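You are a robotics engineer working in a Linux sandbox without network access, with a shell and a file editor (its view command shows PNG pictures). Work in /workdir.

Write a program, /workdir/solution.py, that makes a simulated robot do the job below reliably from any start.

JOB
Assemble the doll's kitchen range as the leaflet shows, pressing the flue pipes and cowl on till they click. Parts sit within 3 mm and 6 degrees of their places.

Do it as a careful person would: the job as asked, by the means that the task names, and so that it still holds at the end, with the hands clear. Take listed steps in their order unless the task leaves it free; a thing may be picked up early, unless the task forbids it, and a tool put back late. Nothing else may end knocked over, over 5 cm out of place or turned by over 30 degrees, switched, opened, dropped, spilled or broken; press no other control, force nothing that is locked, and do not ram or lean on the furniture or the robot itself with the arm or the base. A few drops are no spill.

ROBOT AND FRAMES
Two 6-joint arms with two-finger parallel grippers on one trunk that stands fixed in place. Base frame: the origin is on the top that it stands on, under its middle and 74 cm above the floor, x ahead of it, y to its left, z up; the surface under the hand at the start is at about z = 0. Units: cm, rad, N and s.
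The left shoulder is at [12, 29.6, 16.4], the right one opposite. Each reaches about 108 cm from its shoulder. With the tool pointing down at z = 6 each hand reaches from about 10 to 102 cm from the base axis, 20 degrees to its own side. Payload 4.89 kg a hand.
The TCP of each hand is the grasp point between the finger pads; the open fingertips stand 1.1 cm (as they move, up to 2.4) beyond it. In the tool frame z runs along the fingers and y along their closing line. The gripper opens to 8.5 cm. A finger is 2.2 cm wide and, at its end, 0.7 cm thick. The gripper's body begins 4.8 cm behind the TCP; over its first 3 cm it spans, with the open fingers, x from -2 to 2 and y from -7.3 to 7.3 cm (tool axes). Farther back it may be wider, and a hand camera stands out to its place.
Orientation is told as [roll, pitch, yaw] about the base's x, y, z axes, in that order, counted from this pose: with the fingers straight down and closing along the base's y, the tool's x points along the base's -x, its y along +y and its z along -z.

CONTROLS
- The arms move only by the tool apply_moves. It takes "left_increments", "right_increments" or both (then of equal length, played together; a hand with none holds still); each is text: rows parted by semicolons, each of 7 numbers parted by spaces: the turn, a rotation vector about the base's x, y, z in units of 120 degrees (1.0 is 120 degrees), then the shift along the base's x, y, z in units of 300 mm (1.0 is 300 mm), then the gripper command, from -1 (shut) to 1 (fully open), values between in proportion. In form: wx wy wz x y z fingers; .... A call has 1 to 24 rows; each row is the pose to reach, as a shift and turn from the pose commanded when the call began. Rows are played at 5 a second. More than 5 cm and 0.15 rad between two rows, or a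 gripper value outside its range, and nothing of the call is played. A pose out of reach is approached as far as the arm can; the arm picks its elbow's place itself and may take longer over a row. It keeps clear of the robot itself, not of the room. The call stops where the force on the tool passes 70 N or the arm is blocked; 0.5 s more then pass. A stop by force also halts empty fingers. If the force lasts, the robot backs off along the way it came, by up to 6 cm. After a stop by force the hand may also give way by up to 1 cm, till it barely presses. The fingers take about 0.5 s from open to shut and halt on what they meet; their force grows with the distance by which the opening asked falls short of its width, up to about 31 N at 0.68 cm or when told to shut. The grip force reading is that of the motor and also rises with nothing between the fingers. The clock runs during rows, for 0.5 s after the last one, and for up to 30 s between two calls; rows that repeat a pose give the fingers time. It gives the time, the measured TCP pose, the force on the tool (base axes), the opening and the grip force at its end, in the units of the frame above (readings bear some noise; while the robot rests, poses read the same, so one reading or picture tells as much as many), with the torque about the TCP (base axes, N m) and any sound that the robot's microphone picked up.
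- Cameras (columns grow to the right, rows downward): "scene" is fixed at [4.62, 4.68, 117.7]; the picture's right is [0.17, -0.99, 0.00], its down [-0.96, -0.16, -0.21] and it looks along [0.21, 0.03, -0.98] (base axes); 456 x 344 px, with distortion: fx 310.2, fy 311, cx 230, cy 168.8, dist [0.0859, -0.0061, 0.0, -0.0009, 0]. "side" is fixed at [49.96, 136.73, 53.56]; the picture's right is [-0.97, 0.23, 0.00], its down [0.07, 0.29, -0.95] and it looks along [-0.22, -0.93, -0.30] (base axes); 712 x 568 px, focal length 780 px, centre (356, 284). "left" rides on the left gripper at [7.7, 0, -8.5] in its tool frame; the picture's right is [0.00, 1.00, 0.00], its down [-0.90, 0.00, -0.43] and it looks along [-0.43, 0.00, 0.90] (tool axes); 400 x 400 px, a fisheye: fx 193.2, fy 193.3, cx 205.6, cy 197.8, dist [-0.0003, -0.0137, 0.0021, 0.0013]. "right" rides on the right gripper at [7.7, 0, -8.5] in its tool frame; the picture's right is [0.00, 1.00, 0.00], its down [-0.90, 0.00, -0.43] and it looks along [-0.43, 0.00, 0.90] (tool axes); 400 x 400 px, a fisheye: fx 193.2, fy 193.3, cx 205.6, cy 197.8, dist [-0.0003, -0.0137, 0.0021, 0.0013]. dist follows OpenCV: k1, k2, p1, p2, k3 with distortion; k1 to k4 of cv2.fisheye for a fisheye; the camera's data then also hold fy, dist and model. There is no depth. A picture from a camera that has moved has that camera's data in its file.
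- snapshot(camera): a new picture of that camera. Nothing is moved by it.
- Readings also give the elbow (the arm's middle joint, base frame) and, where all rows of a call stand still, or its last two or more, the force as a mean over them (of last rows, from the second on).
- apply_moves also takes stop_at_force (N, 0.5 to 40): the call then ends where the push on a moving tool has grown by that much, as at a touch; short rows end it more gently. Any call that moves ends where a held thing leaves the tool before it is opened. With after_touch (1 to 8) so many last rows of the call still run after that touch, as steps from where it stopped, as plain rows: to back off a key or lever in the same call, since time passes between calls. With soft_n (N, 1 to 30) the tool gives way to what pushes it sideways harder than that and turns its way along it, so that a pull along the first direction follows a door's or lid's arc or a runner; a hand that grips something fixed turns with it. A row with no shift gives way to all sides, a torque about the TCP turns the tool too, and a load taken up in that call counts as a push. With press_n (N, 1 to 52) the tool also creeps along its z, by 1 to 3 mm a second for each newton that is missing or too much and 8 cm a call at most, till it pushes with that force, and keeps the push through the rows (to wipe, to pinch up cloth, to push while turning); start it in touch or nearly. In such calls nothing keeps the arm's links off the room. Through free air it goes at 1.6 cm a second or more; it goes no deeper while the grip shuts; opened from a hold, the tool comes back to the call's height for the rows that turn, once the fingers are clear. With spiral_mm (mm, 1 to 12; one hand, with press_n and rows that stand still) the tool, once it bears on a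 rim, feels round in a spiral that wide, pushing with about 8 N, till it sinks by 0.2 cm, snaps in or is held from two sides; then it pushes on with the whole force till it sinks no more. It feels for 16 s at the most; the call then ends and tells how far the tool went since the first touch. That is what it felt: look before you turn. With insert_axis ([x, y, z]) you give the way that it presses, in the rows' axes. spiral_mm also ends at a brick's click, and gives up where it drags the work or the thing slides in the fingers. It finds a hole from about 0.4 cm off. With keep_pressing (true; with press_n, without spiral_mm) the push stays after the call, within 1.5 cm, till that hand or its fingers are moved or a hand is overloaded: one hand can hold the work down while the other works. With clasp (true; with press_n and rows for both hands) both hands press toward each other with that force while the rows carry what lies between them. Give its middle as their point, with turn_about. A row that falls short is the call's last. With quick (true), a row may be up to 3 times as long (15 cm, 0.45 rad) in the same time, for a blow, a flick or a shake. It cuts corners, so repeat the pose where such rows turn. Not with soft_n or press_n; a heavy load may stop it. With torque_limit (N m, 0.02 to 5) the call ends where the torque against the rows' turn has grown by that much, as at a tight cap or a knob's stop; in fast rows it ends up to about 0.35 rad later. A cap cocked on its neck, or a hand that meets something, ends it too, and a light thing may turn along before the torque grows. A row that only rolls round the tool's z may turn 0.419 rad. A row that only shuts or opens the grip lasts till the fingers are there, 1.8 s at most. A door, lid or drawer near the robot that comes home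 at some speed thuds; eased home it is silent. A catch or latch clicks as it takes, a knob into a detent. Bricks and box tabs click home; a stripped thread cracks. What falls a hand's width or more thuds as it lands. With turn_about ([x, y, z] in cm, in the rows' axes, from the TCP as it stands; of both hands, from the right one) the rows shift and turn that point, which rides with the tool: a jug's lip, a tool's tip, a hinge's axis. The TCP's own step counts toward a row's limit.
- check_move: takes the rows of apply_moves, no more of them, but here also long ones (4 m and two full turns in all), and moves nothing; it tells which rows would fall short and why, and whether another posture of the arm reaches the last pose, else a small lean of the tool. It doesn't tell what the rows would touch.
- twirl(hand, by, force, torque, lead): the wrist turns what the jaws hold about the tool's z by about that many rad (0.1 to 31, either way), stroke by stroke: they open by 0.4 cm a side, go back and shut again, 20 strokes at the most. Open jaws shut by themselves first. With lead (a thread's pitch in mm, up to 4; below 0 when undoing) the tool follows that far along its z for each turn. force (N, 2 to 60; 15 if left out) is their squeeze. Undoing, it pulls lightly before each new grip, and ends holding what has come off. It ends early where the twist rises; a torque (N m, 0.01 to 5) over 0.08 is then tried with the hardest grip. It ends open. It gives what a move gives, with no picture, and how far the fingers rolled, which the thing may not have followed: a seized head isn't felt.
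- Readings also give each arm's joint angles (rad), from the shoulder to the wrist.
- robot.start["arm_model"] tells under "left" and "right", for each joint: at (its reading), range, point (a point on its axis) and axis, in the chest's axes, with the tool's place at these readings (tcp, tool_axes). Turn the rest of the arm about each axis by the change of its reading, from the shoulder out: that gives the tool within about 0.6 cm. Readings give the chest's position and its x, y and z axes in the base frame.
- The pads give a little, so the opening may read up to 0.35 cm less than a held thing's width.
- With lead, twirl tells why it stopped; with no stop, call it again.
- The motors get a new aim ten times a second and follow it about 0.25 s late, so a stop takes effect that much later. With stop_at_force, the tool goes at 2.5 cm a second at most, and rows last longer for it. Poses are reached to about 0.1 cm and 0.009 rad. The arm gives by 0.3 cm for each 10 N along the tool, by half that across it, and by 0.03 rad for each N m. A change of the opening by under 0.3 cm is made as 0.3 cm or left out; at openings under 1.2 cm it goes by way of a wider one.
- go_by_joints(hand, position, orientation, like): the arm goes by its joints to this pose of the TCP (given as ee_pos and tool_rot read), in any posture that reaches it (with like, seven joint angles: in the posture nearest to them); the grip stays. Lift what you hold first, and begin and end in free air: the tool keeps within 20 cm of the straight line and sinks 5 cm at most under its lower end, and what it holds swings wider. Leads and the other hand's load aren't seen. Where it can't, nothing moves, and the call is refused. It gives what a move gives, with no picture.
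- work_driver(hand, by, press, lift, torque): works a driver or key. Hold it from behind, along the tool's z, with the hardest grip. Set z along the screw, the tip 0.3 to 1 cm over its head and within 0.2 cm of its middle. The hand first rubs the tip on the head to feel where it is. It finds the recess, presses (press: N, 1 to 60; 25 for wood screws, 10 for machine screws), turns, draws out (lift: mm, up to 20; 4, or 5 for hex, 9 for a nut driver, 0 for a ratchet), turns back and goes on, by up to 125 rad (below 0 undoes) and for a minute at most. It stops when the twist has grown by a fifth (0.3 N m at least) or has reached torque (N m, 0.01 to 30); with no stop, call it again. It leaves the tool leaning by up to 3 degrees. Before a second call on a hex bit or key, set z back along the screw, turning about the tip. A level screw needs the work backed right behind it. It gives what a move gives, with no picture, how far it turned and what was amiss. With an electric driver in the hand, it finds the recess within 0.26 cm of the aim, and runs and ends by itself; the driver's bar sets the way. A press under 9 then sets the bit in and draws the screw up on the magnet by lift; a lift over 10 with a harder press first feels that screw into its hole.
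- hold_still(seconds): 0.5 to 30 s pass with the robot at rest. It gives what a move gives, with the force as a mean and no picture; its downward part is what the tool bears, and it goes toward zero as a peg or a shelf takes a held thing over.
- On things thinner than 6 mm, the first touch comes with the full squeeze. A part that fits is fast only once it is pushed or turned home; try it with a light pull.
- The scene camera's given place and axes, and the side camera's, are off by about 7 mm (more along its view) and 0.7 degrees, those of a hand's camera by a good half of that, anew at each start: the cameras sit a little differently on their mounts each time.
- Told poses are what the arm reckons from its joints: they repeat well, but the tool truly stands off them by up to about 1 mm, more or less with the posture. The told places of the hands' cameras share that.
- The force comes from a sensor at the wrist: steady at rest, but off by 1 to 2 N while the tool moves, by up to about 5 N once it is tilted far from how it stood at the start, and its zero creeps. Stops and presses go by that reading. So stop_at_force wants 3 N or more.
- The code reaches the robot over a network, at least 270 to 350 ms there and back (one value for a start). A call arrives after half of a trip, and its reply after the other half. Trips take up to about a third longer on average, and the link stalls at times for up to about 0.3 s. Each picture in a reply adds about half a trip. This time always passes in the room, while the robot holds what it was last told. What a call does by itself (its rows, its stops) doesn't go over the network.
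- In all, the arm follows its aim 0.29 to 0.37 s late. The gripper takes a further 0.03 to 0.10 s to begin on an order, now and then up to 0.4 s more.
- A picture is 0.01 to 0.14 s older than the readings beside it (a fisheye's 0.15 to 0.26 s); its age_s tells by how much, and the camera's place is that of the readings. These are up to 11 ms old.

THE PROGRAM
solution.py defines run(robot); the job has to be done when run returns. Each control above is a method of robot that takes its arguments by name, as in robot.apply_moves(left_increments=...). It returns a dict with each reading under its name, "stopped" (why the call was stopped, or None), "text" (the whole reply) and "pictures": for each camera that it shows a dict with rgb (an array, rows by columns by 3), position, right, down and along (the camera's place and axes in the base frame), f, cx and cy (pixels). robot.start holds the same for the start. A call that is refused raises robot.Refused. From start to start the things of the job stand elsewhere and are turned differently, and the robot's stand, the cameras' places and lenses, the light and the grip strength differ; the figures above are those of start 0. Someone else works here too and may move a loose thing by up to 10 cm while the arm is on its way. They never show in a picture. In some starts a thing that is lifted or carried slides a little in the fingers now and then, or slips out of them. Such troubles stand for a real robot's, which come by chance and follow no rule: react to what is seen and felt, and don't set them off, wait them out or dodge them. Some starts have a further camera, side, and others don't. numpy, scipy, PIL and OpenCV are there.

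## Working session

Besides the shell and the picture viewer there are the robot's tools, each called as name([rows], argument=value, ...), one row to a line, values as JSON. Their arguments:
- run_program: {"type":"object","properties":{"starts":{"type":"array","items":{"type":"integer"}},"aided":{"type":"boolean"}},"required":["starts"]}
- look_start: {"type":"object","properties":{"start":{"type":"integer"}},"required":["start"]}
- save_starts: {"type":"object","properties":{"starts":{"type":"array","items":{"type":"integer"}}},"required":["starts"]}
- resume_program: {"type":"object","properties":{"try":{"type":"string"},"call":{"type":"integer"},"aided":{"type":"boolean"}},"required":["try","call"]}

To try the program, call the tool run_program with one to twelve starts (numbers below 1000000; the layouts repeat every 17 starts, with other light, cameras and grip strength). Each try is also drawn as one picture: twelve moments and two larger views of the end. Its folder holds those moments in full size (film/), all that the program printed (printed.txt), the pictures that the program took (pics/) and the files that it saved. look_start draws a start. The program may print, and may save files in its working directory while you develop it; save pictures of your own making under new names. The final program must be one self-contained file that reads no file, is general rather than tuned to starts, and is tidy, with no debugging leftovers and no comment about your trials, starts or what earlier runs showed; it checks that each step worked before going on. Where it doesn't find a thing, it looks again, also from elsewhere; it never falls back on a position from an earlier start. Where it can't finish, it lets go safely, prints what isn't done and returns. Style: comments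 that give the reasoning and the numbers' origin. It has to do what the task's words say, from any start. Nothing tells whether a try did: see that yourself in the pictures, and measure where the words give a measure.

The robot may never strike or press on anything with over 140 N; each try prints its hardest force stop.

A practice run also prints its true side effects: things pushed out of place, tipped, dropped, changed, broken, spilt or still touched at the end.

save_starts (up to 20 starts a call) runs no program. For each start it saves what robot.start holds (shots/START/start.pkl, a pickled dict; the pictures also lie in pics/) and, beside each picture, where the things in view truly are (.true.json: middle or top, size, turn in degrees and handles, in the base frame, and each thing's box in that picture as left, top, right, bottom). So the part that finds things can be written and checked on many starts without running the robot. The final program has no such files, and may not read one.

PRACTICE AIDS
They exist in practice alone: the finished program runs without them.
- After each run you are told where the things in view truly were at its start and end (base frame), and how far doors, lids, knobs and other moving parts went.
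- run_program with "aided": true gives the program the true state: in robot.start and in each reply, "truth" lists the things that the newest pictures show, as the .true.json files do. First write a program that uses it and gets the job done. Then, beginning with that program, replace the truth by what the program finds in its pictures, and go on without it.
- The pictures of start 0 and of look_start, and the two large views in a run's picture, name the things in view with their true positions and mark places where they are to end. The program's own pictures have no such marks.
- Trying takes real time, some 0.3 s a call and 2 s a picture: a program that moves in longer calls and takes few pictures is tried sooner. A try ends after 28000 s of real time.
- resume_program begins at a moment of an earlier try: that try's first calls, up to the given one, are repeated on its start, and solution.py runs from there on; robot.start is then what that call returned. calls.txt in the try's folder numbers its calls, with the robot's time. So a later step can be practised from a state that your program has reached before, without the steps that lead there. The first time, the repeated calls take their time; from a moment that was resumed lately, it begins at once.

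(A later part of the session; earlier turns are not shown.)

```bash
cd /workdir && cat src/80_job.py
```

```text
# --------------------------------------------------------------------------
# Getting about and looking.
# --------------------------------------------------------------------------

# Views from 25 cm show about 20 cm of the table clearly; these cover it between the arms' feet and the leaflet.
CELLS = {"left": ((42, 40), (42, 20), (26, 20), (26, 40), (16, 54), (6, 24), (10, 2)),
         "right": ((42, 0), (42, -20), (42, -40), (26, -40), (26, -20), (6, -22), (26, 0))}
# Until they are found, the range, the leaflet and a door in a holder may be anywhere in these.
UNKNOWN = [(Shape([Box((14, 42), (-60, 75), (0, 10), "paper"),
                   Box((0, 20), (-60, 75), (0, 34), "paper", pose([49, 0, 0], about(Y, 36)))], step=20), np.eye(4))]
STANDING_DOOR = Shape([Box((11.1, 13.5), (21, 29), (0, 5.8), "cream")], step=1)
LIKELY = 0.33  # the merit of a part that is seen from near by; other things stay under it


class Scout:
    def __init__(self, robot):
        self.world, self.parts = World(), kit()
        self.arms = [Arm(robot, "left"), Arm(robot, "right")]  # the one that is out comes first
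        self.arms[0].other, self.arms[1].other = self.arms[::-1]

    def obstacles(self):
        if self.world.range is None:
            return self.world.things() + UNKNOWN
        return self.world.things() + [(STANDING_DOOR, self.world.board)] * ("oven door" not in self.world.met)

    def rise(self, arm):
        """Out into the open. Where no way seems free, a place is misjudged, and up is the safest."""
        for end in itertools.chain(exits(arm, arm.aim, self.obstacles()), [shifted(arm.aim, HOVER * Z)]):
            if end is arm.aim:
                return
            if arm.can_play([end]):
                arm.line(end, 0.8)
                return
        raise Trouble(f"the {arm.name} arm can't get clear")

    def way_to(self, arm, target):
        """Rises, and gives the rows from there to a pose, or None."""
        self.rise(arm)
        return next(filter(arm.can_play, ways_to(arm, target, self.obstacles())), None)

    def travel(self, arm, target):
        rows = self.way_to(arm, target)
        if rows is None:
            raise Trouble(f"no free way was found for the {arm.name} arm")
        arm.play(rows)

    def park(self, arm):
        if gap(arm.aim, arm.parked)[0] > 1:
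            self.travel(arm, arm.parked)

    def use(self, arm):
        """One arm works at a time, and the other waits out of its way."""
        self.park(arm.other)
        self.arms = [arm, arm.other]

    def spread_jaws(self, arm, opening):
        """Opens or shuts the empty jaws, higher up if they would meet something here."""
        if abs(opening - arm.opening) < 0.1:
            return
        self.rise(arm)
        for up in range(0, 9, 2):
            at = shifted(arm.aim, up * Z)
            if all(is_clear(self.obstacles(), hand_shape(round(w, 1)), at, 0.6) for w in np.linspace(arm.width, opening, 5)):
                break
        if up:
            arm.line(at)
        arm.set_jaws(opening)
        if arm.width > opening + 0.2:
            raise Trouble("the fingers have shut on something")

    def look(self, arms, point, distance, toward=Z):
        """A picture of a point by the first arm that can take one, as a list."""
        for arm in arms:
            for tool in itertools.islice(viewpoints(arm, np.array(point, float), distance, unit(toward), self.obstacles()), 3):
                self.use(arm)
                self.spread_jaws(arm, WIDE)  # so they hide the least
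                rows = self.way_to(arm, tool)
                if rows:
                    arm.play(rows)
                    return [Picture(arm)]
        return []

    def scan(self, arm):
        return [picture for x, y in CELLS[arm.name] for picture in self.look([arm], (x, y, 1), 25)]

    def calibrate(self, arm):
        """The cameras sit up to 1 cm off their told places. Five views of the range show by how much."""
        world = self.world
        pictures = [picture for toward in ((0, 0, 1), (-0.7, 0.2, 1), (0, 0.8, 1), (0.7, -0.2, 1), (0, -0.8, 1))
                    for picture in self.look([arm], apply(world.range, 7 * Z), 16, toward)]
        at, found = fit(RANGE, world.range, leeway((1, 1, 0.05), (0.1, 0.1, 2)), pictures, [], (12, 10, 8, 6, 5, 4, 3, 2, 2), arm)
        note("calibrated", arm.name, found, len(pictures), at[:3, 3])
        if found < 0.45:
            raise Trouble("the range's edges were not made out")
        world.place_range(at)
        world.board = world.range

    def get_bearings(self):
        world = self.world = World()
        left, right = sorted(self.arms, key=lambda arm: arm.name)
        pictures = self.scan(left)
        at = find_range(pictures)
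        if at is None:
            pictures += self.scan(right)
            at = find_range(pictures)
        if at is None:
            raise Trouble("the range was not found")
        world.board = world.range = at
        self.calibrate(left)
        self.calibrate(right)
        identify(self.parts, pictures + self.scan(right), world)

    def see_range(self, pictures, guess, others, roughly=False):
        """The range's pose in these pictures, and the share of its outline that is found."""
        things = [(part.shape, guess @ at) for part, at in self.world.fitted.items()] + others
        if roughly:
            return fit(RANGE, guess, leeway((1, 1, 0.05), (0.1, 0.1, 3)), pictures, things, (14, 10, 8, 6, 4, 3, 2, 2))
        return fit(RANGE, guess, leeway((0.12, 0.12, 0.05), (0.1, 0.1, 0.4)), pictures, things)

    def refit_range(self, pictures, others):
        """The range's pose anew: it may have been moved, and the arm's error changes with its posture."""
        world, before = self.world, self.world.range
        at, found = self.see_range(pictures, before, others)
        for guess in (before, find_range(pictures)) if pictures and found < 0.55 else ():
            if guess is not None:
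                wide = self.see_range(pictures, guess, others, roughly=True)
                at, found = wide if wide[1] > found + 0.1 else (at, found)
        note("range", found, twist(world.range, at, RANGE.centre))
        if found < 0.35:
            return before
        world.place_range(at)
        if gap(at, before)[0] > 1.5:
            raise Trouble("the range has been moved")
        return at

    def make_out(self, part, pictures):
        """The merit and pose of a part, if it is about where it is thought to be."""
        world, guess, things = self.world, self.world.loose[part], self.world.things(part.shape)
        if world.holder_of(part, guess):
            return in_holder(part, guess, pictures, world, -0.2)
        if world.is_propped(part, guess) or apply(guess, part.shape.skin)[:, 2].min() > 3:  # it is at or on the range
            at, found = fit(part.plain.shape, guess, leeway((0.2, 0.15, 0.04), (3, 1, 4)), pictures, things, (5, 4, 3, 2, 2))
            if found > 0.48 and Evidence(part, pictures, world).support(at) > SUPPORTED:
                return found, at
        score, at = recognise(part, apply(guess, part.shape.centre), pictures, world)
        if score < LIKELY and not is_clear([(RANGE, world.range)], part.shape, guess, 0.7):
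            at, found = fit(part.plain.shape, guess, leeway(0.15, 3), pictures, things)
            score = (found - EDGES_ALONE) * (Evidence(part, pictures, world).support(at) > SUPPORTED)
        return score, at

    def make_out_fallen(self, part, pictures):
        """The same for a part that may lie anyhow. A usual pose stands unless another is clearly better."""
        world, evidence = self.world, Evidence(part, pictures, self.world)
        point, (score, at) = apply(world.loose[part], part.shape.centre), self.make_out(part, pictures)
        usual = evidence.merit(*fit(evidence.shape, at, leeway(0.02, 0.5), pictures, evidence.things, (2, 2))) if score > LIKELY else 0
        near_range = distances([(RANGE, world.range)], point[None], 5)[0] < 4
        better, found, other = evidence.hunt(point, HOB_TOP + 4 if near_range else 4)
        note("hunt", part.name, score, usual, better, found, apply(other, part.shape.centre), other[:3, 2])
        if better > max(0.25, usual + 0.08) and (score < LIKELY or np.any(np.greater(difference(part.plain, at, other), (0.3, 10)))):
            score, at = max(found, LIKELY), other
        if score >= LIKELY:
            (world.awry.discard if world.is_at_rest(part, at) else world.awry.add)(part)
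        return score, at

    def inspect(self, part, wary):
        """Looks at a part from near by until two results agree. Tells whether it is there."""
        world, pictures = self.world, []
        for bearing in (20, 140, 260, 80):
            before = world.loose[part]
            toward = about(Z, bearing) @ about(Y, 25) @ Z
            if world.is_propped(part, before):
                toward = world.way_out(part, before) + 0.6 * toward - 0.4 * Z
            pictures += self.look(self.arms, apply(before, part.shape.centre), 17, toward)
            if wary and bearing == 20:
                continue
            score, at = (self.make_out_fallen if wary and pictures else self.make_out)(part, pictures)
            note("inspect", part.name, score, at is not None and difference(part, at, before))
            if score < LIKELY and (not wary or bearing != 140):
                return False
            if score >= LIKELY:
                world.loose[part] = at = spun(part, at, pictures, world.things(part.shape))
                distance, degrees = difference(part, at, before)
                if distance < 0.5 and degrees < (4 if part.wires else 10) and len(pictures) > 2 * bool(part.wires):
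                    break
        return True

    def find(self, part, wary):
        """Makes sure where a part lies: where it was, else about there, else anywhere on the table.
        Where it isn't known by its shape, the patches of its paint and the range are looked at."""
        world = self.world
        if part in world.loose:
            if self.inspect(part, wary):
                return
            point = apply(world.loose.pop(part), part.shape.centre)
            identify([part], self.look(self.arms, point, 24) + self.look(self.arms, point, 24, (0.5, 0.3, 1)), world)
            note("search near", part.name, part in world.loose)
            if part in world.loose and self.inspect(part, True):
                return
        world.loose.pop(part, None)
        pictures = [picture for arm in list(self.arms) for picture in self.scan(arm)]
        world.loose = {p: at for p, at in world.loose.items() if world.holder_of(p, at)}
        identify([p for p in self.parts if p not in world.fitted and p not in world.loose], pictures, world)
        note("search all", [p.name for p in self.parts if p not in world.fitted and p not in world.loose])
        if part in world.loose and self.inspect(part, True):
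            return
        leads = spots(part.shape, *paint_map(pictures, world))
        others = [(other.shape, at) for other, at in world.loose.items() if other is not part]
        for point in [*leads[distances(others, leads, 2) > 1.2][:4], *apply(world.range, [(0, y, LEDGE + 2) for y in (FIRE_Y, OVEN_Y)])]:
            world.loose[part] = pose(point - part.shape.centre)
            note("lead", point)
            if self.inspect(part, True):
                return
        del world.loose[part]
        raise Stuck(f"the {part.name} was not found")


# --------------------------------------------------------------------------
# The job.
# --------------------------------------------------------------------------

class Job(Scout):
    def __init__(self, robot):
        super().__init__(robot)
        self.short = set()  # the parts that were let go before they were home
        self.done = []

    # ---- Measuring what is held, and where it goes

    def host_of(self, part):
        return next((p for p in self.world.fitted if p.name == part.host), None)

    def seat_of(self, part):
        """A part's place in the range, centred on its host as that really sits."""
        host = self.host_of(part)
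        return np.array(part.seat) if host is None else apply(self.world.fitted[host], np.subtract(part.seat, host.seat))

    def locate(self, host, picture, part):
        """The range's frame as the thing that takes a held part gives it: a fitted part or the
        range itself. Seen in one picture with the held part, the arm's own error drops out."""
        world, arm = self.world, picture.arm
        load = [(part.plain.shape, arm.tool @ arm.load[1])]
        frame = self.refit_range([picture], load)
        if host is None:
            return frame
        shape, seated = host.plain.shape, world.fitted[host]
        guess = frame @ (pose(seated[:3, 3]) if host.plain.order == ROUND else seated)
        at, found = fit(shape, guess, leeway((0.08, 0.08, 0.02), (0.1, 0.1, 0.4)), [picture], world.things(host.shape) + load)
        note("host", found, twist(guess, at, shape.centre))
        return (at if found > 0.4 else guess) @ inverse(pose(host.seat))

    def measure_load(self, move):
        """Takes a picture of the held part, and measures how it sits between the pads."""
        arm, part = move.arm, move.grasp.part
        move.check_grip()
        picture = Picture(arm)
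        at, found = move.fit_held(picture, self.world.fixed())
        note("load", found, twist(arm.tool @ move.held, at, part.shape.centre))
        arm.load = part, inverse(arm.tool) @ at
        return picture

    # ---- Handling parts

    def take(self, move):
        arm, grasp, world = move.arm, move.grasp, self.world
        part, pinch, start = grasp.part, grasp.pinch, move.start
        back = way_back(start @ grasp.tool, world.way_out(part, start))
        hover = shifted(start @ grasp.tool, HOVER * back)
        self.use(arm)
        self.spread_jaws(arm, WIDE if is_clear(self.obstacles(), hand_shape(8.5), hover, 1.0) else pinch.width + pinch.room)
        self.travel(arm, hover)
        picture, shape, things = Picture(arm), part.figure(start), world.things(part.shape)
        at, found = fit(shape, start, leeway((0.15, 0.15, 0.04), (0.7, 0.7, 3)), [picture], things)
        score = merit(part, at, found, [picture], world)
        note("hover", found, score, twist(start, at, shape.centre))
        if found < 0.3 or score < 0.2 and found < 0.5 and Evidence(part, [picture], world).support(at) < 0.6:
            if picture.shows(apply(start, shape.centre), things):
                raise Trouble(f"the {part.name} is no longer there")
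            at = start
        world.loose[part], tool = at, at @ grasp.tool
        arm.opening = pinch.width + pinch.room
        arm.line(shifted(tool, 3.4 * back))
        arm.home_in(shifted(tool, 2.8 * back), -0.6 * back)
        touched = arm.feel(-back, 2.8, 5)
        note("down", touched, twist(tool, arm.tool, np.zeros(3)), arm.force)
< truncated lines 285-331 >
...ry.discard(part)
        self.let_go(move, out)

    def ease_in(self, move):
        """Brings the held part to its seat along a straight way. Where it meets a rim, it is
        drawn back and tried a little to the side. Tells how far it stays from the way's end."""
        arm, part, world = move.arm, move.grasp.part, self.world
        out, travel = world.range[:3, :3] @ part.out, part.travel - move.grasp.pinch.short
        if part.out[2]:
            offsets, beyond = probes(part.play * X, part.play * Y, 13 if part.is_door else 9), 0.25
        else:  # the pan is carried just above the floor, and has more play that way
            offsets, beyond = probes(0.13 * Z, 0.08 * Y, 9) + 0.08 * Z, 0
        self.travel(arm, shifted(world.range @ move.end @ inverse(arm.load[1]), (travel + part.lead) * out + 0.25 * Z))
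        highest = 0
        for offset in offsets:
            frame = self.locate(self.host_of(part), self.measure_load(move), part)
            goal = frame @ shifted(move.end, offset) @ inverse(arm.load[1])

            def left():
                return (arm.tool[:3, 3] - goal[:3, 3]) @ out

            arm.home_in(shifted(goal, (travel + 0.25) * out), -0.35 * out)
            entry = twist(shifted(goal, (travel + 0.25) * out), arm.tool, np.zeros(3))
            touched = arm.feel(-out, travel + 0.25 + beyond, 3.5, (0.7, 0.75))
            note("probe", offset, touched, left(), entry, twist(goal, arm.tool, np.zeros(3)), arm.force, arm.width)
            if part.clicks and 0.55 < left() < PIN:  # on the pin's chamfer, which wants a firmer push
                before = left()
                arm.line(shifted(arm.aim, -0.25 * out), 0.1)
                if left() < before - 0.1:
                    touched = arm.feel(-out, 0.8, 3.5, (0.8, 0))
                note("leant", touched, left(), arm.force)
            # A pipe stops at its catch. A door or the pan is guided after 1.2 cm, and can be pushed from there.
            # A part that has slid in the fingers lands early, but deeper than it did on a rim.
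            landed = left() < np.clip(highest - 0.25, 0.22, 0.35) or part.push and travel - left() > 1.2
            if touched and left() < 0.55 if part.clicks else landed:
                return left()
            highest = max(highest, left())
            arm.line(shifted(arm.aim, (travel + part.lead - left()) * out), 0.6)
        raise Trouble(f"the {part.name} did not go in")

    def insert(self, move):
        arm, part = move.arm, move.grasp.part
        clicks, left = arm.clicks, self.ease_in(move) + move.grasp.pinch.short
        if part.clicks and arm.clicks == clicks:
            self.press(arm, Z, 32)
        self.world.fitted[part] = pose(self.seat_of(part))
        falls = part.tipped[1] > 0.5  # so the coal does, which has more play than the task allows
        if arm.clicks == clicks if part.clicks else part.push and left > 0.15 or falls:
            self.short.add(part)
        self.let_go(move)

    def press(self, arm, out, force):
        """Pushes till it clicks or up to a force, by 6 N a step: the arm gives 0.3 cm for each 10 N."""
        start, rest, clicks = arm.tool, arm.force, arm.clicks
        for _ in range(8):
            arm.line(shifted(arm.aim, -0.2 * out), 0.1)
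            gone = (start[:3, 3] - arm.tool[:3, 3]) @ out
            note("press", gone, arm.force - rest, arm.clicks - clicks, arm.width)
            if arm.clicks > clicks or (arm.force - rest) @ out > force or arm.load and gone > 0.6:
                break
        arm.line(arm.tool)

    def reach_with_tips(self, part, tips, lead, rolls):
        """Brings the shut fingertips to a stretch before a point of the range. Gives the arm and its pose at the point."""
        world = self.world
        for arm, roll in itertools.product(self.arms, rolls):
            tool = world.range @ pose(tips + finger_tip(0) * Z, about(Z, roll) @ DOWN)
            start = shifted(tool, world.range[:3, :3] @ lead)
            if all(can_stand(arm, end, 0, self.obstacles()) for end in (tool, start)) and is_clear(self.obstacles(), hand_shape(0.0), start, 0.3):
                self.use(arm)
                self.spread_jaws(arm, 0)
                seated = world.fitted[part]
                world.fitted[part] = shifted(seated, lead - 0.5 * unit(lead))  # it may stand out as far as this
                try:
                    self.travel(arm, shifted(start, 0.2 * Z))
                finally:
                    world.fitted[part] = seated
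                arm.home_in(start, -0.2 * Z)
                return arm, tool
        raise Trouble(f"the {part.name} can't be reached")

    def push_home(self, part):
        """Pushes a part the rest of its way with the shut fingertips. Tells whether it got there."""
        out, lead = self.world.range[:3, :3] @ part.out, 1.2 if part.clicks else part.travel - 0.6
        rolls = (0, 180, 90, 270, 45, 135, 225, 315)[:8 if part.clicks else 2]
        arm, tool = self.reach_with_tips(part, self.seat_of(part) + part.push, lead * np.array(part.out), rolls)
        clicks, touched = arm.clicks, arm.feel(-out, lead + 0.4, 4, (0, 1.0))
        if touched and (part.clicks or (arm.tool[:3, 3] - tool[:3, 3]) @ out > 0.25):
            self.press(arm, out, 32 if part.clicks else 12)
        left = (arm.tool[:3, 3] - tool[:3, 3]) @ out
        note("push", touched, left, arm.force)
        arm.line(shifted(arm.aim, 1.0 * out))
        return arm.clicks > clicks or touched and abs(left) < 0.25

    def rub(self, part):
        """Moves a part round in its seat with the shut fingertips on its top, in a spiral that dies away.
        It drops off a rim that it stands on, and the sides that it meets leave it in their middle."""
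        arm, tool = self.reach_with_tips(part, self.seat_of(part) + part.top * Z, 1.2 * Z, (90, 270) if part.seat[1] > 0 else (0, 180))
        if not arm.feel(-Z, 1.6, 3, (0, 1.6)):
            return False
        middle = shifted(tool, (arm.tool[2, 3] - tool[2, 3] - 0.13) * Z)  # the arm gives, and presses with 4 N
        widest = part.play + 0.3
        radii = np.concatenate([np.linspace(0, widest, 4), np.linspace(widest, 0.12, 32), (0, 0)])
        arm.play([shifted(middle, radius * about(Z, 45 * i) @ X) for i, radius in enumerate(radii)])
        arm.line(shifted(arm.aim, 0.5 * Z), 0.25)
        touched = arm.feel(-Z, 1.0, 3, (1, 0))
        left = arm.tool[2, 3] - tool[2, 3]
        note("rub", touched, middle[2, 3] + 0.13 - tool[2, 3], left)
        arm.line(shifted(arm.aim, 1.0 * Z))
        return touched and abs(left) < 0.25

    def shove(self, part):
        """Pushes a part that can't be taken out of its corner, with the fingertips just above the ground."""
        world = self.world
        arm, tool, shift = next(shoves(part, world, self.arms), (None,) * 3)
        if arm is None:
            raise Stuck(f"the {part.name} can't be taken")
        self.use(arm)
        self.spread_jaws(arm, 0)
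        self.travel(arm, shifted(tool, HOVER * Z))
        arm.line(shifted(tool, 1.2 * Z))
        if arm.feel(-Z, 1.6, 3, (0, 1.0)):
            arm.line(shifted(arm.aim, 0.12 * Z))
        begun = arm.tool[:3, 3]
        touched = arm.feel(unit(shift), np.linalg.norm(shift), 8, (0, 0))
        note("shove", part.name, begun[2] - tool[2, 3], touched, arm.tool[:3, 3] - begun, arm.force)
        at = world.loose[part]
        world.loose[part] = world.laid(part.shape, at[:3, :3], apply(at, part.shape.centre) + arm.tool[:3, 3] - begun - 0.5 * unit(shift))
        arm.line(shifted(arm.aim, 1.0 * Z - 0.5 * unit(shift)), 0.5)

    # ---- Checking and mending

    def check(self, part):
        """Looks at a part that was let go in the range. Tells whether it sits in its place, or None if it isn't about there."""
        world, shape = self.world, part.plain.shape
        towards = ((-0.8, 0.4, 1), (-0.25, -0.4, 1), (-1, -0.2, 0.8), (0.3, 0.4, 1))[:4 if part.wires else 2]
        point = apply(world.range, np.add(part.seat, part.shape.centre))
        pictures = [p for toward in towards for p in self.look(self.arms, point, 15, world.range[:3, :3] @ toward)]
        frame = self.refit_range(pictures, [])
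        seat, things = frame @ pose(self.seat_of(part)), world.things(part.shape)
        at, found = fit(shape, seat, leeway((0.12, 0.12, 0.04), (0.2, 0.2, 2)), pictures, things)
        guesses = [seat, shifted(seat, 0.35 * Z)]
        if part.host and not part.clicks:  # a foot may stand on the rim of its hole with one side
            guesses += [shifted(turned(seat, about(cross(side, Z), 15), seat[:3, 3]), 0.25 * (Z + side)) for side in (X, -X, Y, -Y)]
        if part.push:  # it may stand anywhere on its way in
            guesses += [shifted(seat, frame[:3, :3] @ part.out * out) for out in np.arange(0.7, part.travel, 0.7)]
        free, better = max((fit(shape, guess, leeway(0.3, 6), pictures, things, (6, 4, 3, 2, 2)) for guess in guesses),
                           key=lambda result: result[1])
        at = spun(part, free if better > found + 0.1 else at, pictures, things)
        note("check", part.name, found, better, twist(seat, at, shape.centre))
        if max(found, better) < 0.42 or Evidence(part, pictures, world).support(at) < SUPPORTED:
            return None
        world.fitted[part] = inverse(frame) @ at
        # The task allows 3 mm and 6 degrees, and the pictures are good to 0.5 mm and 1.5 degrees.
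        return bool(np.all(np.less(difference(part, at, seat), (0.25, 3.8))))

    def settle_in(self, part, in_doubt):
        """Sees to it that a part that was let go in the range sits in its place. If it
        doesn't, and pushing or rubbing doesn't help, it counts as loose again."""
        remedy = self.push_home if part.push else self.rub if part.top else None
        seen = self.check(part) if in_doubt or part not in self.short else False
        if part not in self.short and (seen or part.clicks):
            return True
        for last in (False, True) if remedy else ():
            if seen is None and in_doubt:  # the fingers would go blindly at whatever is there
                break
            felt, seen = remedy(part), self.check(part)
            if felt and seen or last and (felt or seen and not part.clicks):
                self.short.discard(part)
                return True
            in_doubt = not felt
        self.short.discard(part)
        self.world.loose[part] = self.world.range @ self.world.fitted.pop(part)
        return False

    def clear_hand(self, move):
        """After a step that went wrong: a part that is still held goes back to where it was."""
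        arm, world = self.arms[0], self.world
        self.park(arm.other)
        if arm.load:
            part, at = arm.load[0], arm.tool @ arm.load[1]
            middle = apply(at, part.shape.centre)
            off = apply(inverse(world.range), middle) - part.seat - part.shape.centre
            if arm.width > 0.12 and gap(at, move.start)[0] > 0.5:
                self.set_down(move, back=True)
            elif arm.width > 0.12:
                world.loose[part] = at
            elif np.linalg.norm((off - np.clip(off @ part.out, 0, part.travel) * np.array(part.out))[:2]) < 0.7:
                world.fitted[part] = pose(self.seat_of(part))  # it may have dropped onto its way in
                self.short |= {part} if part.push or part.top else set()
            else:
                world.loose[part] = world.laid(part.shape, at[:3, :3], middle * (1, 1, 0) + 2 * Z)
            arm.load = None
        if arm.opening == 0 and arm.width > 0.12:
            arm.set_jaws(max(1.3, arm.width + GAPE))

    def fit_part(self, part):
        """Moves a part, and looks what has come of it, until it sits in its place. Tells whether all went smoothly."""
        world, shunned, move, in_doubt = self.world, [], None, False
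        troubles = [Trouble(f"the {part.name} did not stay in its place")]
        for _ in range(16):
            try:
                self.clear_hand(move)
                if part in world.fitted and self.settle_in(part, in_doubt):
                    return len(troubles) == 1
                self.find(part, in_doubt or part in world.awry)
                move = plan_move(part, world, self.arms, shunned)
                if move is None:
                    self.shove(part)
                    continue
                note("move", part.name, move.arm.name, move.final, move.grasp.pinch.point, move.grasp.cost,
                     angle((move.start @ move.grasp.tool)[:3, 2], -Z), angle((move.end @ move.grasp.tool)[:3, 2], -Z))
                shunned += [move.grasp, move.arm]
                self.take(move)
                if move.final:
                    self.insert(move)
                    in_doubt = False
                else:
                    self.set_down(move)
                    in_doubt = False
            except Trouble as trouble:
                troubles.append(trouble)
                in_doubt = True
                note("trouble", str(trouble))
                if sum(isinstance(each, Stuck) for each in troubles) == 3:
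                    break
        self.clear_hand(move)
        raise troubles[-1]

    def assemble(self):
        for part in self.parts:
            if not self.fit_part(part):  # a fall or a knock may have shifted what stands free on the hob
                hosts = [each.host for each in self.world.fitted]
                for each in list(self.world.fitted):
                    if each.host and not each.clicks and each.name not in hosts and each is not part:
                        self.done.remove(each)
                        self.fit_part(each)
                        self.done.append(each)
            self.done.append(part)

    def withdraw(self):
        """Leaves the hands clear. A part that is still held is lowered onto whatever is under it."""
        for arm in self.arms:
            if arm.load:
                arm.feel(-Z, arm.tool[2, 3], 3)
                arm.set_jaws(max(1.3, arm.width + GAPE))
                arm.load = None
            self.park(arm)


def probes(first, second, count):
    """Offsets to the side, the nearest first, so close that one of them finds an opening with these two plays."""
    grid = 1.3 * np.array(list(itertools.product(range(-3, 4), repeat=2))) @ (first, second)
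    return grid[np.argsort(np.linalg.norm(grid * (1, 1.1, 1), axis=1), kind="stable")[:count]]


def run(robot):
    job = Job(robot)
    try:
        try:
            job.get_bearings()
        except Trouble:
            job.get_bearings()  # something may have been moved between the pictures
        job.assemble()
        print("The range is assembled.")
    except Trouble as trouble:
        print(f"Stopped, since {trouble}. Not done:", ", ".join(part.name for part in job.parts if part not in job.done))
    try:
        job.withdraw()
    except Trouble as trouble:
        print(f"The hands may not be clear, since {trouble}.")
```

```bash
cd /workdir && sed -n 283,335p src/80_job.py; cat src/70_plan.py
```

```text
        touched = arm.feel(-back, 2.8, 5)
        note("down", touched, twist(tool, arm.tool, np.zeros(3)), arm.force)
        if (arm.tool[:3, 3] - tool[:3, 3]) @ back > 0.25:
            raise Trouble(f"the fingers met something on their way to the {part.name}")
        if touched:
            arm.line(shifted(arm.aim, 0.08 * back))
        arm.set_jaws(0)
        note("shut", arm.width, pinch.width, arm.force)
        if not -0.4 < arm.width - pinch.width < 0.35 or arm.width < 0.12:
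            raise Trouble(f"the {part.name} was not gripped")
        # Shutting has centred the part and turned its faces to the pads.
        slip = twist(np.eye(4), inverse(arm.tool) @ tool, np.zeros(3)) * (1, 0, 1, 0, 1, 0)
        move.held = twisted(np.eye(4), slip, np.zeros(3)) @ inverse(grasp.tool)
        move.start = world.loose.pop(part)
        arm.load = part, move.held
        if world.is_propped(part, at):
            arm.line(shifted(arm.aim, 1.2 * world.way_out(part, at)), 0.4)
        self.rise(arm)
        move.check_grip()

    def let_go(self, move, out=Z):
        arm = move.arm
        arm.set_jaws(move.grasp.opening)
        arm.load = None
        end = shifted(arm.aim, HOVER * way_back(arm.aim, out))
        if arm.can_play([end]):
            arm.play(straight(arm.aim, between(arm.aim, end, 0.4), 0.3) + straight(between(arm.aim, end, 0.4), end, 1.0) + [end])

    def set_down(self, move, back=False):
        """Lowers the held part onto the end of its move, or back onto its start, and leaves it there."""
        arm, part, world = move.arm, move.grasp.part, self.world
        place = move.start if back else world.range @ move.end
        out, lead = world.way_out(part, place), HOVER - 0.6 if back else 1.5
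        self.travel(arm, shifted(place @ inverse(arm.load[1]), HOVER * out))
        if not back:
            picture = self.measure_load(move)
            if out[2] < 1:  # a propped door is let go just short of the wall, and tips against it
                frame = self.locate(None, picture, part)
                place = shifted(frame @ move.end, 0.12 * np.sign(out[1]) * frame[:3, 1])
        for offset in probes(0.06 * X, 0.06 * Y, 9 if world.holder_of(part, place) else 1):
            goal = shifted(place, offset) @ inverse(arm.load[1])
            arm.home_in(shifted(goal, lead * out), -0.6 * out)
            touched = arm.feel(-out, lead + 0.15, 3, (0, 1.5))
            note("set down", touched, twist(goal, arm.tool, np.zeros(3)), arm.force)
            if (arm.tool[:3, 3] - goal[:3, 3]) @ out < SLOT_DEPTH / 2:
                break
        world.loose[part] = place
        if not back:
            world.awry.discard(part)
        self.let_go(move, out)

    def ease_in(self, move):
        """Brings the held part to its seat along a straight way. Where it meets a rim, it is
# --------------------------------------------------------------------------
# Planning: a grasp has to suit both the place where a part lies and the place
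# where it goes. Where none does, the part is put down and taken anew.
# --------------------------------------------------------------------------

HOVER = 4.0  # the hand stops so far above a grasp to look
GAPE = 0.6  # the jaws open by so much to let go


class Grasp:
    """The tool's pose in a part's frame."""

    def __init__(self, part, pinch, lean, flip, bite):
        depth, aside, cost = bite
        y, z = flip * pinch.axis, about(pinch.axis, lean) @ (X if pinch.axis[2] else -Z)
        x = cross(y, z)
        self.part, self.pinch, self.cost = part, pinch, pinch.cost + cost
        self.tool = pose(pinch.point + z * (depth - finger_tip(pinch.width)) + x * aside, np.column_stack([x, y, z]))
        self.tips = np.array([(1.1 * s, (pinch.width / 2 + 0.68) * t, finger_tip(pinch.width), 1) for s in (-1, 1) for t in (-1, 1)])
        self.opening = max(pinch.width + GAPE, 1.3)  # under 1.2 cm the jaws would go by way of a wider one

    def hand(self, wider):
        return hand_shape(round(self.pinch.width + wider, 1))

    @cached_property
    def fits(self):
        return (is_clear([(self.part.plain.shape, np.eye(4))], self.hand(0.25), self.tool, 0.04)
                and is_clear([(self.part.shape, np.eye(4))], self.hand(self.pinch.room), self.tool, 0.1))


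@lru_cache(maxsize=None)
def grasps(part):
    return [Grasp(part, pinch, lean, flip, bite) for pinch in part.pinches
            for lean, flip, bite in itertools.product(range(0, 360, 15), (1, -1), BITES)]


def way_back(tool, out=Z):
    """The open hand comes and goes as nearly along a direction as its pads let it."""
    return unit(out - (out @ tool[:3, 1]) * tool[:3, 1])


class Berth:
    """A place where a part is taken or left: a pose on the ground, or else its seat."""

    def __init__(self, part, world, at=None):
        self.part, self.world, self.at = part, world, at
        self.out = Z if at is None else world.way_out(part, at)
        # What is measured along with the part may come nearer than what is known from other pictures.
        things = world.things(part.shape)
        apart = [other.shape for other in world.loose] + [s for s in FIXTURES if at is None or s is not world.holder_of(part, at)]
        self.fixed, self.loose = ([thing for thing in things if (thing[0] in apart) == loose] for loose in (False, True))
        self.walls = [thing for thing in things if thing[0] is RANGE and at is not None]
        self.flue = [(other.shape, world.range @ place) for other, place in world.fitted.items() if other.clicks]
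        self.poses, self.lean, self.is_roomy, self.turn_for = map(
            lru_cache(maxsize=None), (self.poses, self.lean, self.is_roomy, self.turn_for))

    def poses(self, pinch):
        """The part's pose in each of the turns that make no difference to it."""
        at = self.world.range @ self.part.let_go(pinch) if self.at is None else self.at
        return at @ np.array(self.part.turns)

    def lean(self, grasp):
        """The cost of the tool's lean in each of them, if the wrist and the fingertips
        are above the ground. It costs more where the flue would be in the camera's way."""
        tools = self.poses(grasp.pinch) @ grasp.tool
        degrees = np.degrees(np.arccos(np.clip(-tools[:, 2, 2], -1, 1)))
        possible = degrees < 62 if self.at is not None else (degrees < 50) & (grasp.pinch.short < self.part.travel)
        if possible.any():
            tips = (grasp.tips @ tools.transpose(0, 2, 1))[..., :3].reshape(-1, 3)
            possible &= (tips[:, 2] - self.world.ground(tips)).reshape(len(tools), -1).min(axis=1) > 0.08
        cost = np.where(possible, (degrees / 35) ** 2, np.inf)
        if possible.any() and self.flue and not self.part.clicks:
            middle, eyes = apply(self.poses(grasp.pinch)[0], self.part.shape.centre), (tools @ MOUNT)[:, :3, 3] + 2 * Z
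            sights = middle + np.linspace(0.2, 1, 12)[:, None, None] * (eyes - middle)
            cost += 2 * (1.5 - distances(self.flue, sights.reshape(-1, 3), 1.5).reshape(12, -1).min(axis=0))
        return cost

    def ways(self, grasp, tool):
        """The ways of the open and the shut hand, as offsets from a pose."""
        out, travel = self.out, HOVER
        if self.at is None:
            out, travel = self.world.range[:3, :3] @ self.part.out, self.part.travel - grasp.pinch.short + self.part.lead
        return np.outer((0, 0.6, 1.5, HOVER), way_back(tool, self.out)), np.outer((0, 0.3, 0.6, 1), travel * out)

    def is_roomy(self, grasp, index):
        at = self.poses(grasp.pinch)[index]
        tool = at @ grasp.tool
        wider = grasp.opening - grasp.pinch.width if self.at is None else grasp.pinch.room
        for way, hand, own in zip(self.ways(grasp, tool), (grasp.hand(wider), grasp.hand(0)), ([(self.part.plain.shape, at)], [])):
            for offset in way:
                if not all(is_clear(things, hand, shifted(tool, offset), margin)
                           for things, margin in ((self.fixed, 0.08), (self.loose, 0.3), (self.walls, 0.15), (own, 0.08))):
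                    return False
        return True

    def turn_for(self, arm, grasp):
        """The turn of the part in which an arm can best use a grasp here, or None: its
        pose, and how much more it costs than the grasp's cheapest turn."""
        options, poses = [], self.poses(grasp.pinch)
        for index in np.flatnonzero(np.isfinite(self.lean(grasp))):
            q = arm.kinematics.solve(poses[index] @ grasp.tool, 0.15)
            if q is not None:
                options.append((self.lean(grasp)[index] + abs(q[4] - np.pi / 2) + 0.1 * abs(q[5] - arm.joints[5]), index))
        for _, index in sorted(options):
            tool = poses[index] @ grasp.tool
            ends = [tool] + [shifted(tool, way[-1]) for way in self.ways(grasp, tool)]
            if (grasp.fits and self.is_roomy(grasp, index)
                    and all(can_stand(arm, end, WIDE, self.fixed + self.loose) for end in ends)):
                return poses[index], self.lean(grasp)[index] - self.lean(grasp).min()
        return None


@dataclass
class Move:
    arm: Arm
    grasp: Grasp
    start: np.ndarray  # the part's pose where it is taken
    end: np.ndarray  # and where it is left, in the range's frame
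    final: bool
    cost: float
    held: np.ndarray = None  # its pose in the tool frame when it was gripped

    def check_grip(self):
        if self.arm.width < max(0.12, self.grasp.pinch.width - 0.6):
            raise Trouble(f"the {self.grasp.part.name} has slipped out")

    def fit_held(self, picture, things):
        """The held part's pose, and the share of its outline that is found. It may swing about
        the pads' closing line, and a round one may have been turned about its axis as they shut."""
        part, guess = self.grasp.part, self.arm.tool @ self.held
        shape = part.figure(guess)
        lever = guess[:3, :3] @ (self.grasp.pinch.point - shape.centre)
        known = leeway((0.05, 0.02, 0.05), (0.3, 1.5, 5 if part.glossy else 0.3), self.arm.tool[:3, :3], lever)
        return fit(shape, guess, known, [picture], things, (4, 3, 2, 2) if part.glossy else (3, 2, 2))


def transfer(a, b, arms, shunned=()):
    """The cheapest move between two berths. The first arm is preferred, as
    it is out already, and so are grasps and arms that haven't been tried."""
    usable = [grasp for grasp in grasps(a.part) if np.isfinite(a.lean(grasp).min())]
    options = [(grasp.cost + a.lean(grasp).min() + b.lean(grasp).min() + 0.4 * rank + 1.5 * shunned.count(grasp) + 0.3 * shunned.count(arm), arm, grasp)
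               for grasp in usable for rank, arm in enumerate(arms)]
    best = None
    for least, arm, grasp in sorted(options, key=lambda option: option[0]):
        if least >= (best.cost - 0.5 if best else np.inf):  # a slightly cheaper one isn't worth the search
            break
        if b.turn_for(arm, grasp) and a.turn_for(arm, grasp):
            (start, more), (end, further) = a.turn_for(arm, grasp), b.turn_for(arm, grasp)
            if best is None or least + more + further < best.cost:
                best = Move(arm, grasp, start, inverse(b.world.range) @ end, b.at is None, least + more + further)
    return best


def walls_for(part, world):
    return [thing for thing in world.things(part.shape) if thing[0] not in (BOARD, TABLE)]


def free_spots(part, world):
    """The roomiest places on the board behind the range, where both arms reach from all sides."""
    points = apply(world.board, [(x, y, 1) for x in range(9, 19) for y in range(-20, 21)])
    space = distances(walls_for(part, world), points, 12) - 0.08 * np.abs(points[:, 1])
    best = points[space.argmax()]
    return [best, points[np.argmax(space - 20 * (np.linalg.norm(points - best, axis=1) < 8))]]


def plan_move(part, world, arms, shunned=()):
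    """The next move of a part on its way to its seat, or None where it can't be taken."""
    here, seat = Berth(part, world, world.loose[part]), Berth(part, world)
    move = None if part in world.awry else transfer(here, seat, arms, shunned)  # else it may be mistaken for its back
    if move or not transfer(here, here, arms):
        return move
    # A stop is a pose in which the part stays, with the poses from which it may be let fall into that.
    stops = [(Berth(part, world, at), []) for at in world.propped_poses(part) if is_clear(here.loose, part.shape, at, 0.5)]
    for spot, rest in itertools.product(free_spots(part, world), rests(part.plain)):
        for heading in (about(Z, a) for a in range(0, 360 // part.order if abs(rest[2, 2]) > 0.99 else 360, 45)):
            stops.append((Berth(part, world, world.laid(part.shape, heading @ rest, spot)),
                          [world.laid(part.shape, heading @ tipped, spot) for tipped in tippings(part.plain, rest)]))
    goals = [seat]
    for _ in range(3):  # backwards from the seat, by one more stop each time
        nearer, routes = [], []
        for stop, falls in stops:
            onward = next(filter(None, (transfer(stop, goal, arms) for goal in goals)), None) if len(routes) < 3 else None
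            if onward:
                nearer.append((stop, falls))
                move = transfer(here, stop, arms, shunned)
                routes += [(move.cost + onward.cost, move)] if move else []
        if routes:
            return min(routes, key=lambda route: route[0])[1]
        falling = [Berth(part, world, at) for _, falls in nearer for at in falls]
        move = next(filter(None, (transfer(here, fall, arms, shunned) for fall in falling)), None)
        if move:
            return move
        goals = [stop for stop, _ in nearer][:10] + falling[:10]
        stops = [each for each in stops if all(each[0] is not stop for stop, _ in nearer)]
    return None


def shoves(part, world, arms):
    """Ways to push a part that can't be taken to where it has more room, the best first:
    the arm, the pose of its shut fingers behind the part, and their shift from there."""
    at, shape, walls = world.loose[part], part.plain.shape, walls_for(part, world)
    middle, skin, first = apply(at, shape.centre), apply(at, shape.skin), room(walls, shape, at, 0.5)
    hand, options = hand_shape(0.0), []
    for bearing in range(0, 360, 15):
        way = about(Z, bearing) @ X
        for distance in np.arange(0.5, 6.1, 0.5):
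            if (room(walls, shape, shifted(at, distance * way), 0.5) < first - 0.1
                    or np.any(world.ground(skin + distance * way) > np.maximum(skin[:, 2], world.ground(skin)) + 0.2)):
                break
            if distance in (2, 4, 6):
                options.append((0.1 * distance - distances(walls, (middle + distance * way)[None], 12)[0], bearing, distance))
    leans = [np.eye(3)] + [about(about(Z, a) @ X, b) for b in (25, 45) for a in range(0, 360, 45)]
    for (_, bearing, distance), lean, roll in itertools.product(sorted(options), leans, (90, -90, 0, 180)):
        way, axes = about(Z, bearing) @ X, lean @ about(Z, bearing + roll) @ DOWN
        tips = np.array([(1.1 * s, 0.68 * t, finger_tip(0)) for s in (-1, 1) for t in (-1, 1)]) @ axes.T
        for behind in np.arange(1.5, shape.radius + 3, 0.4):
            foot = (middle - behind * way - tips.mean(axis=0)) * (1, 1, 0)
            ground = max(world.ground(foot + tips * (1, 1, 0) + s * way + middle[2] * Z).max() for s in (0, distance + 1))
            tool = pose(foot + (ground + 0.2 - tips[:, 2].min()) * Z, axes)
            if all(is_clear([(shape, at)], hand, shifted(tool, up * Z), 0.3) for up in (0, 1.5)):
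                break
        ends = [shifted(tool, offset) for offset in (HOVER * Z, 1.5 * Z, *np.outer((0, 0.3, 0.6, 1), (distance + 0.5) * way))]
        if all(is_clear(walls, hand, end, 0.2) for end in ends):
            yield from ((arm, tool, (distance + 0.5) * way) for arm in arms
                        if all(can_stand(arm, end, 0, world.things()) for end in ends[::5]))
```

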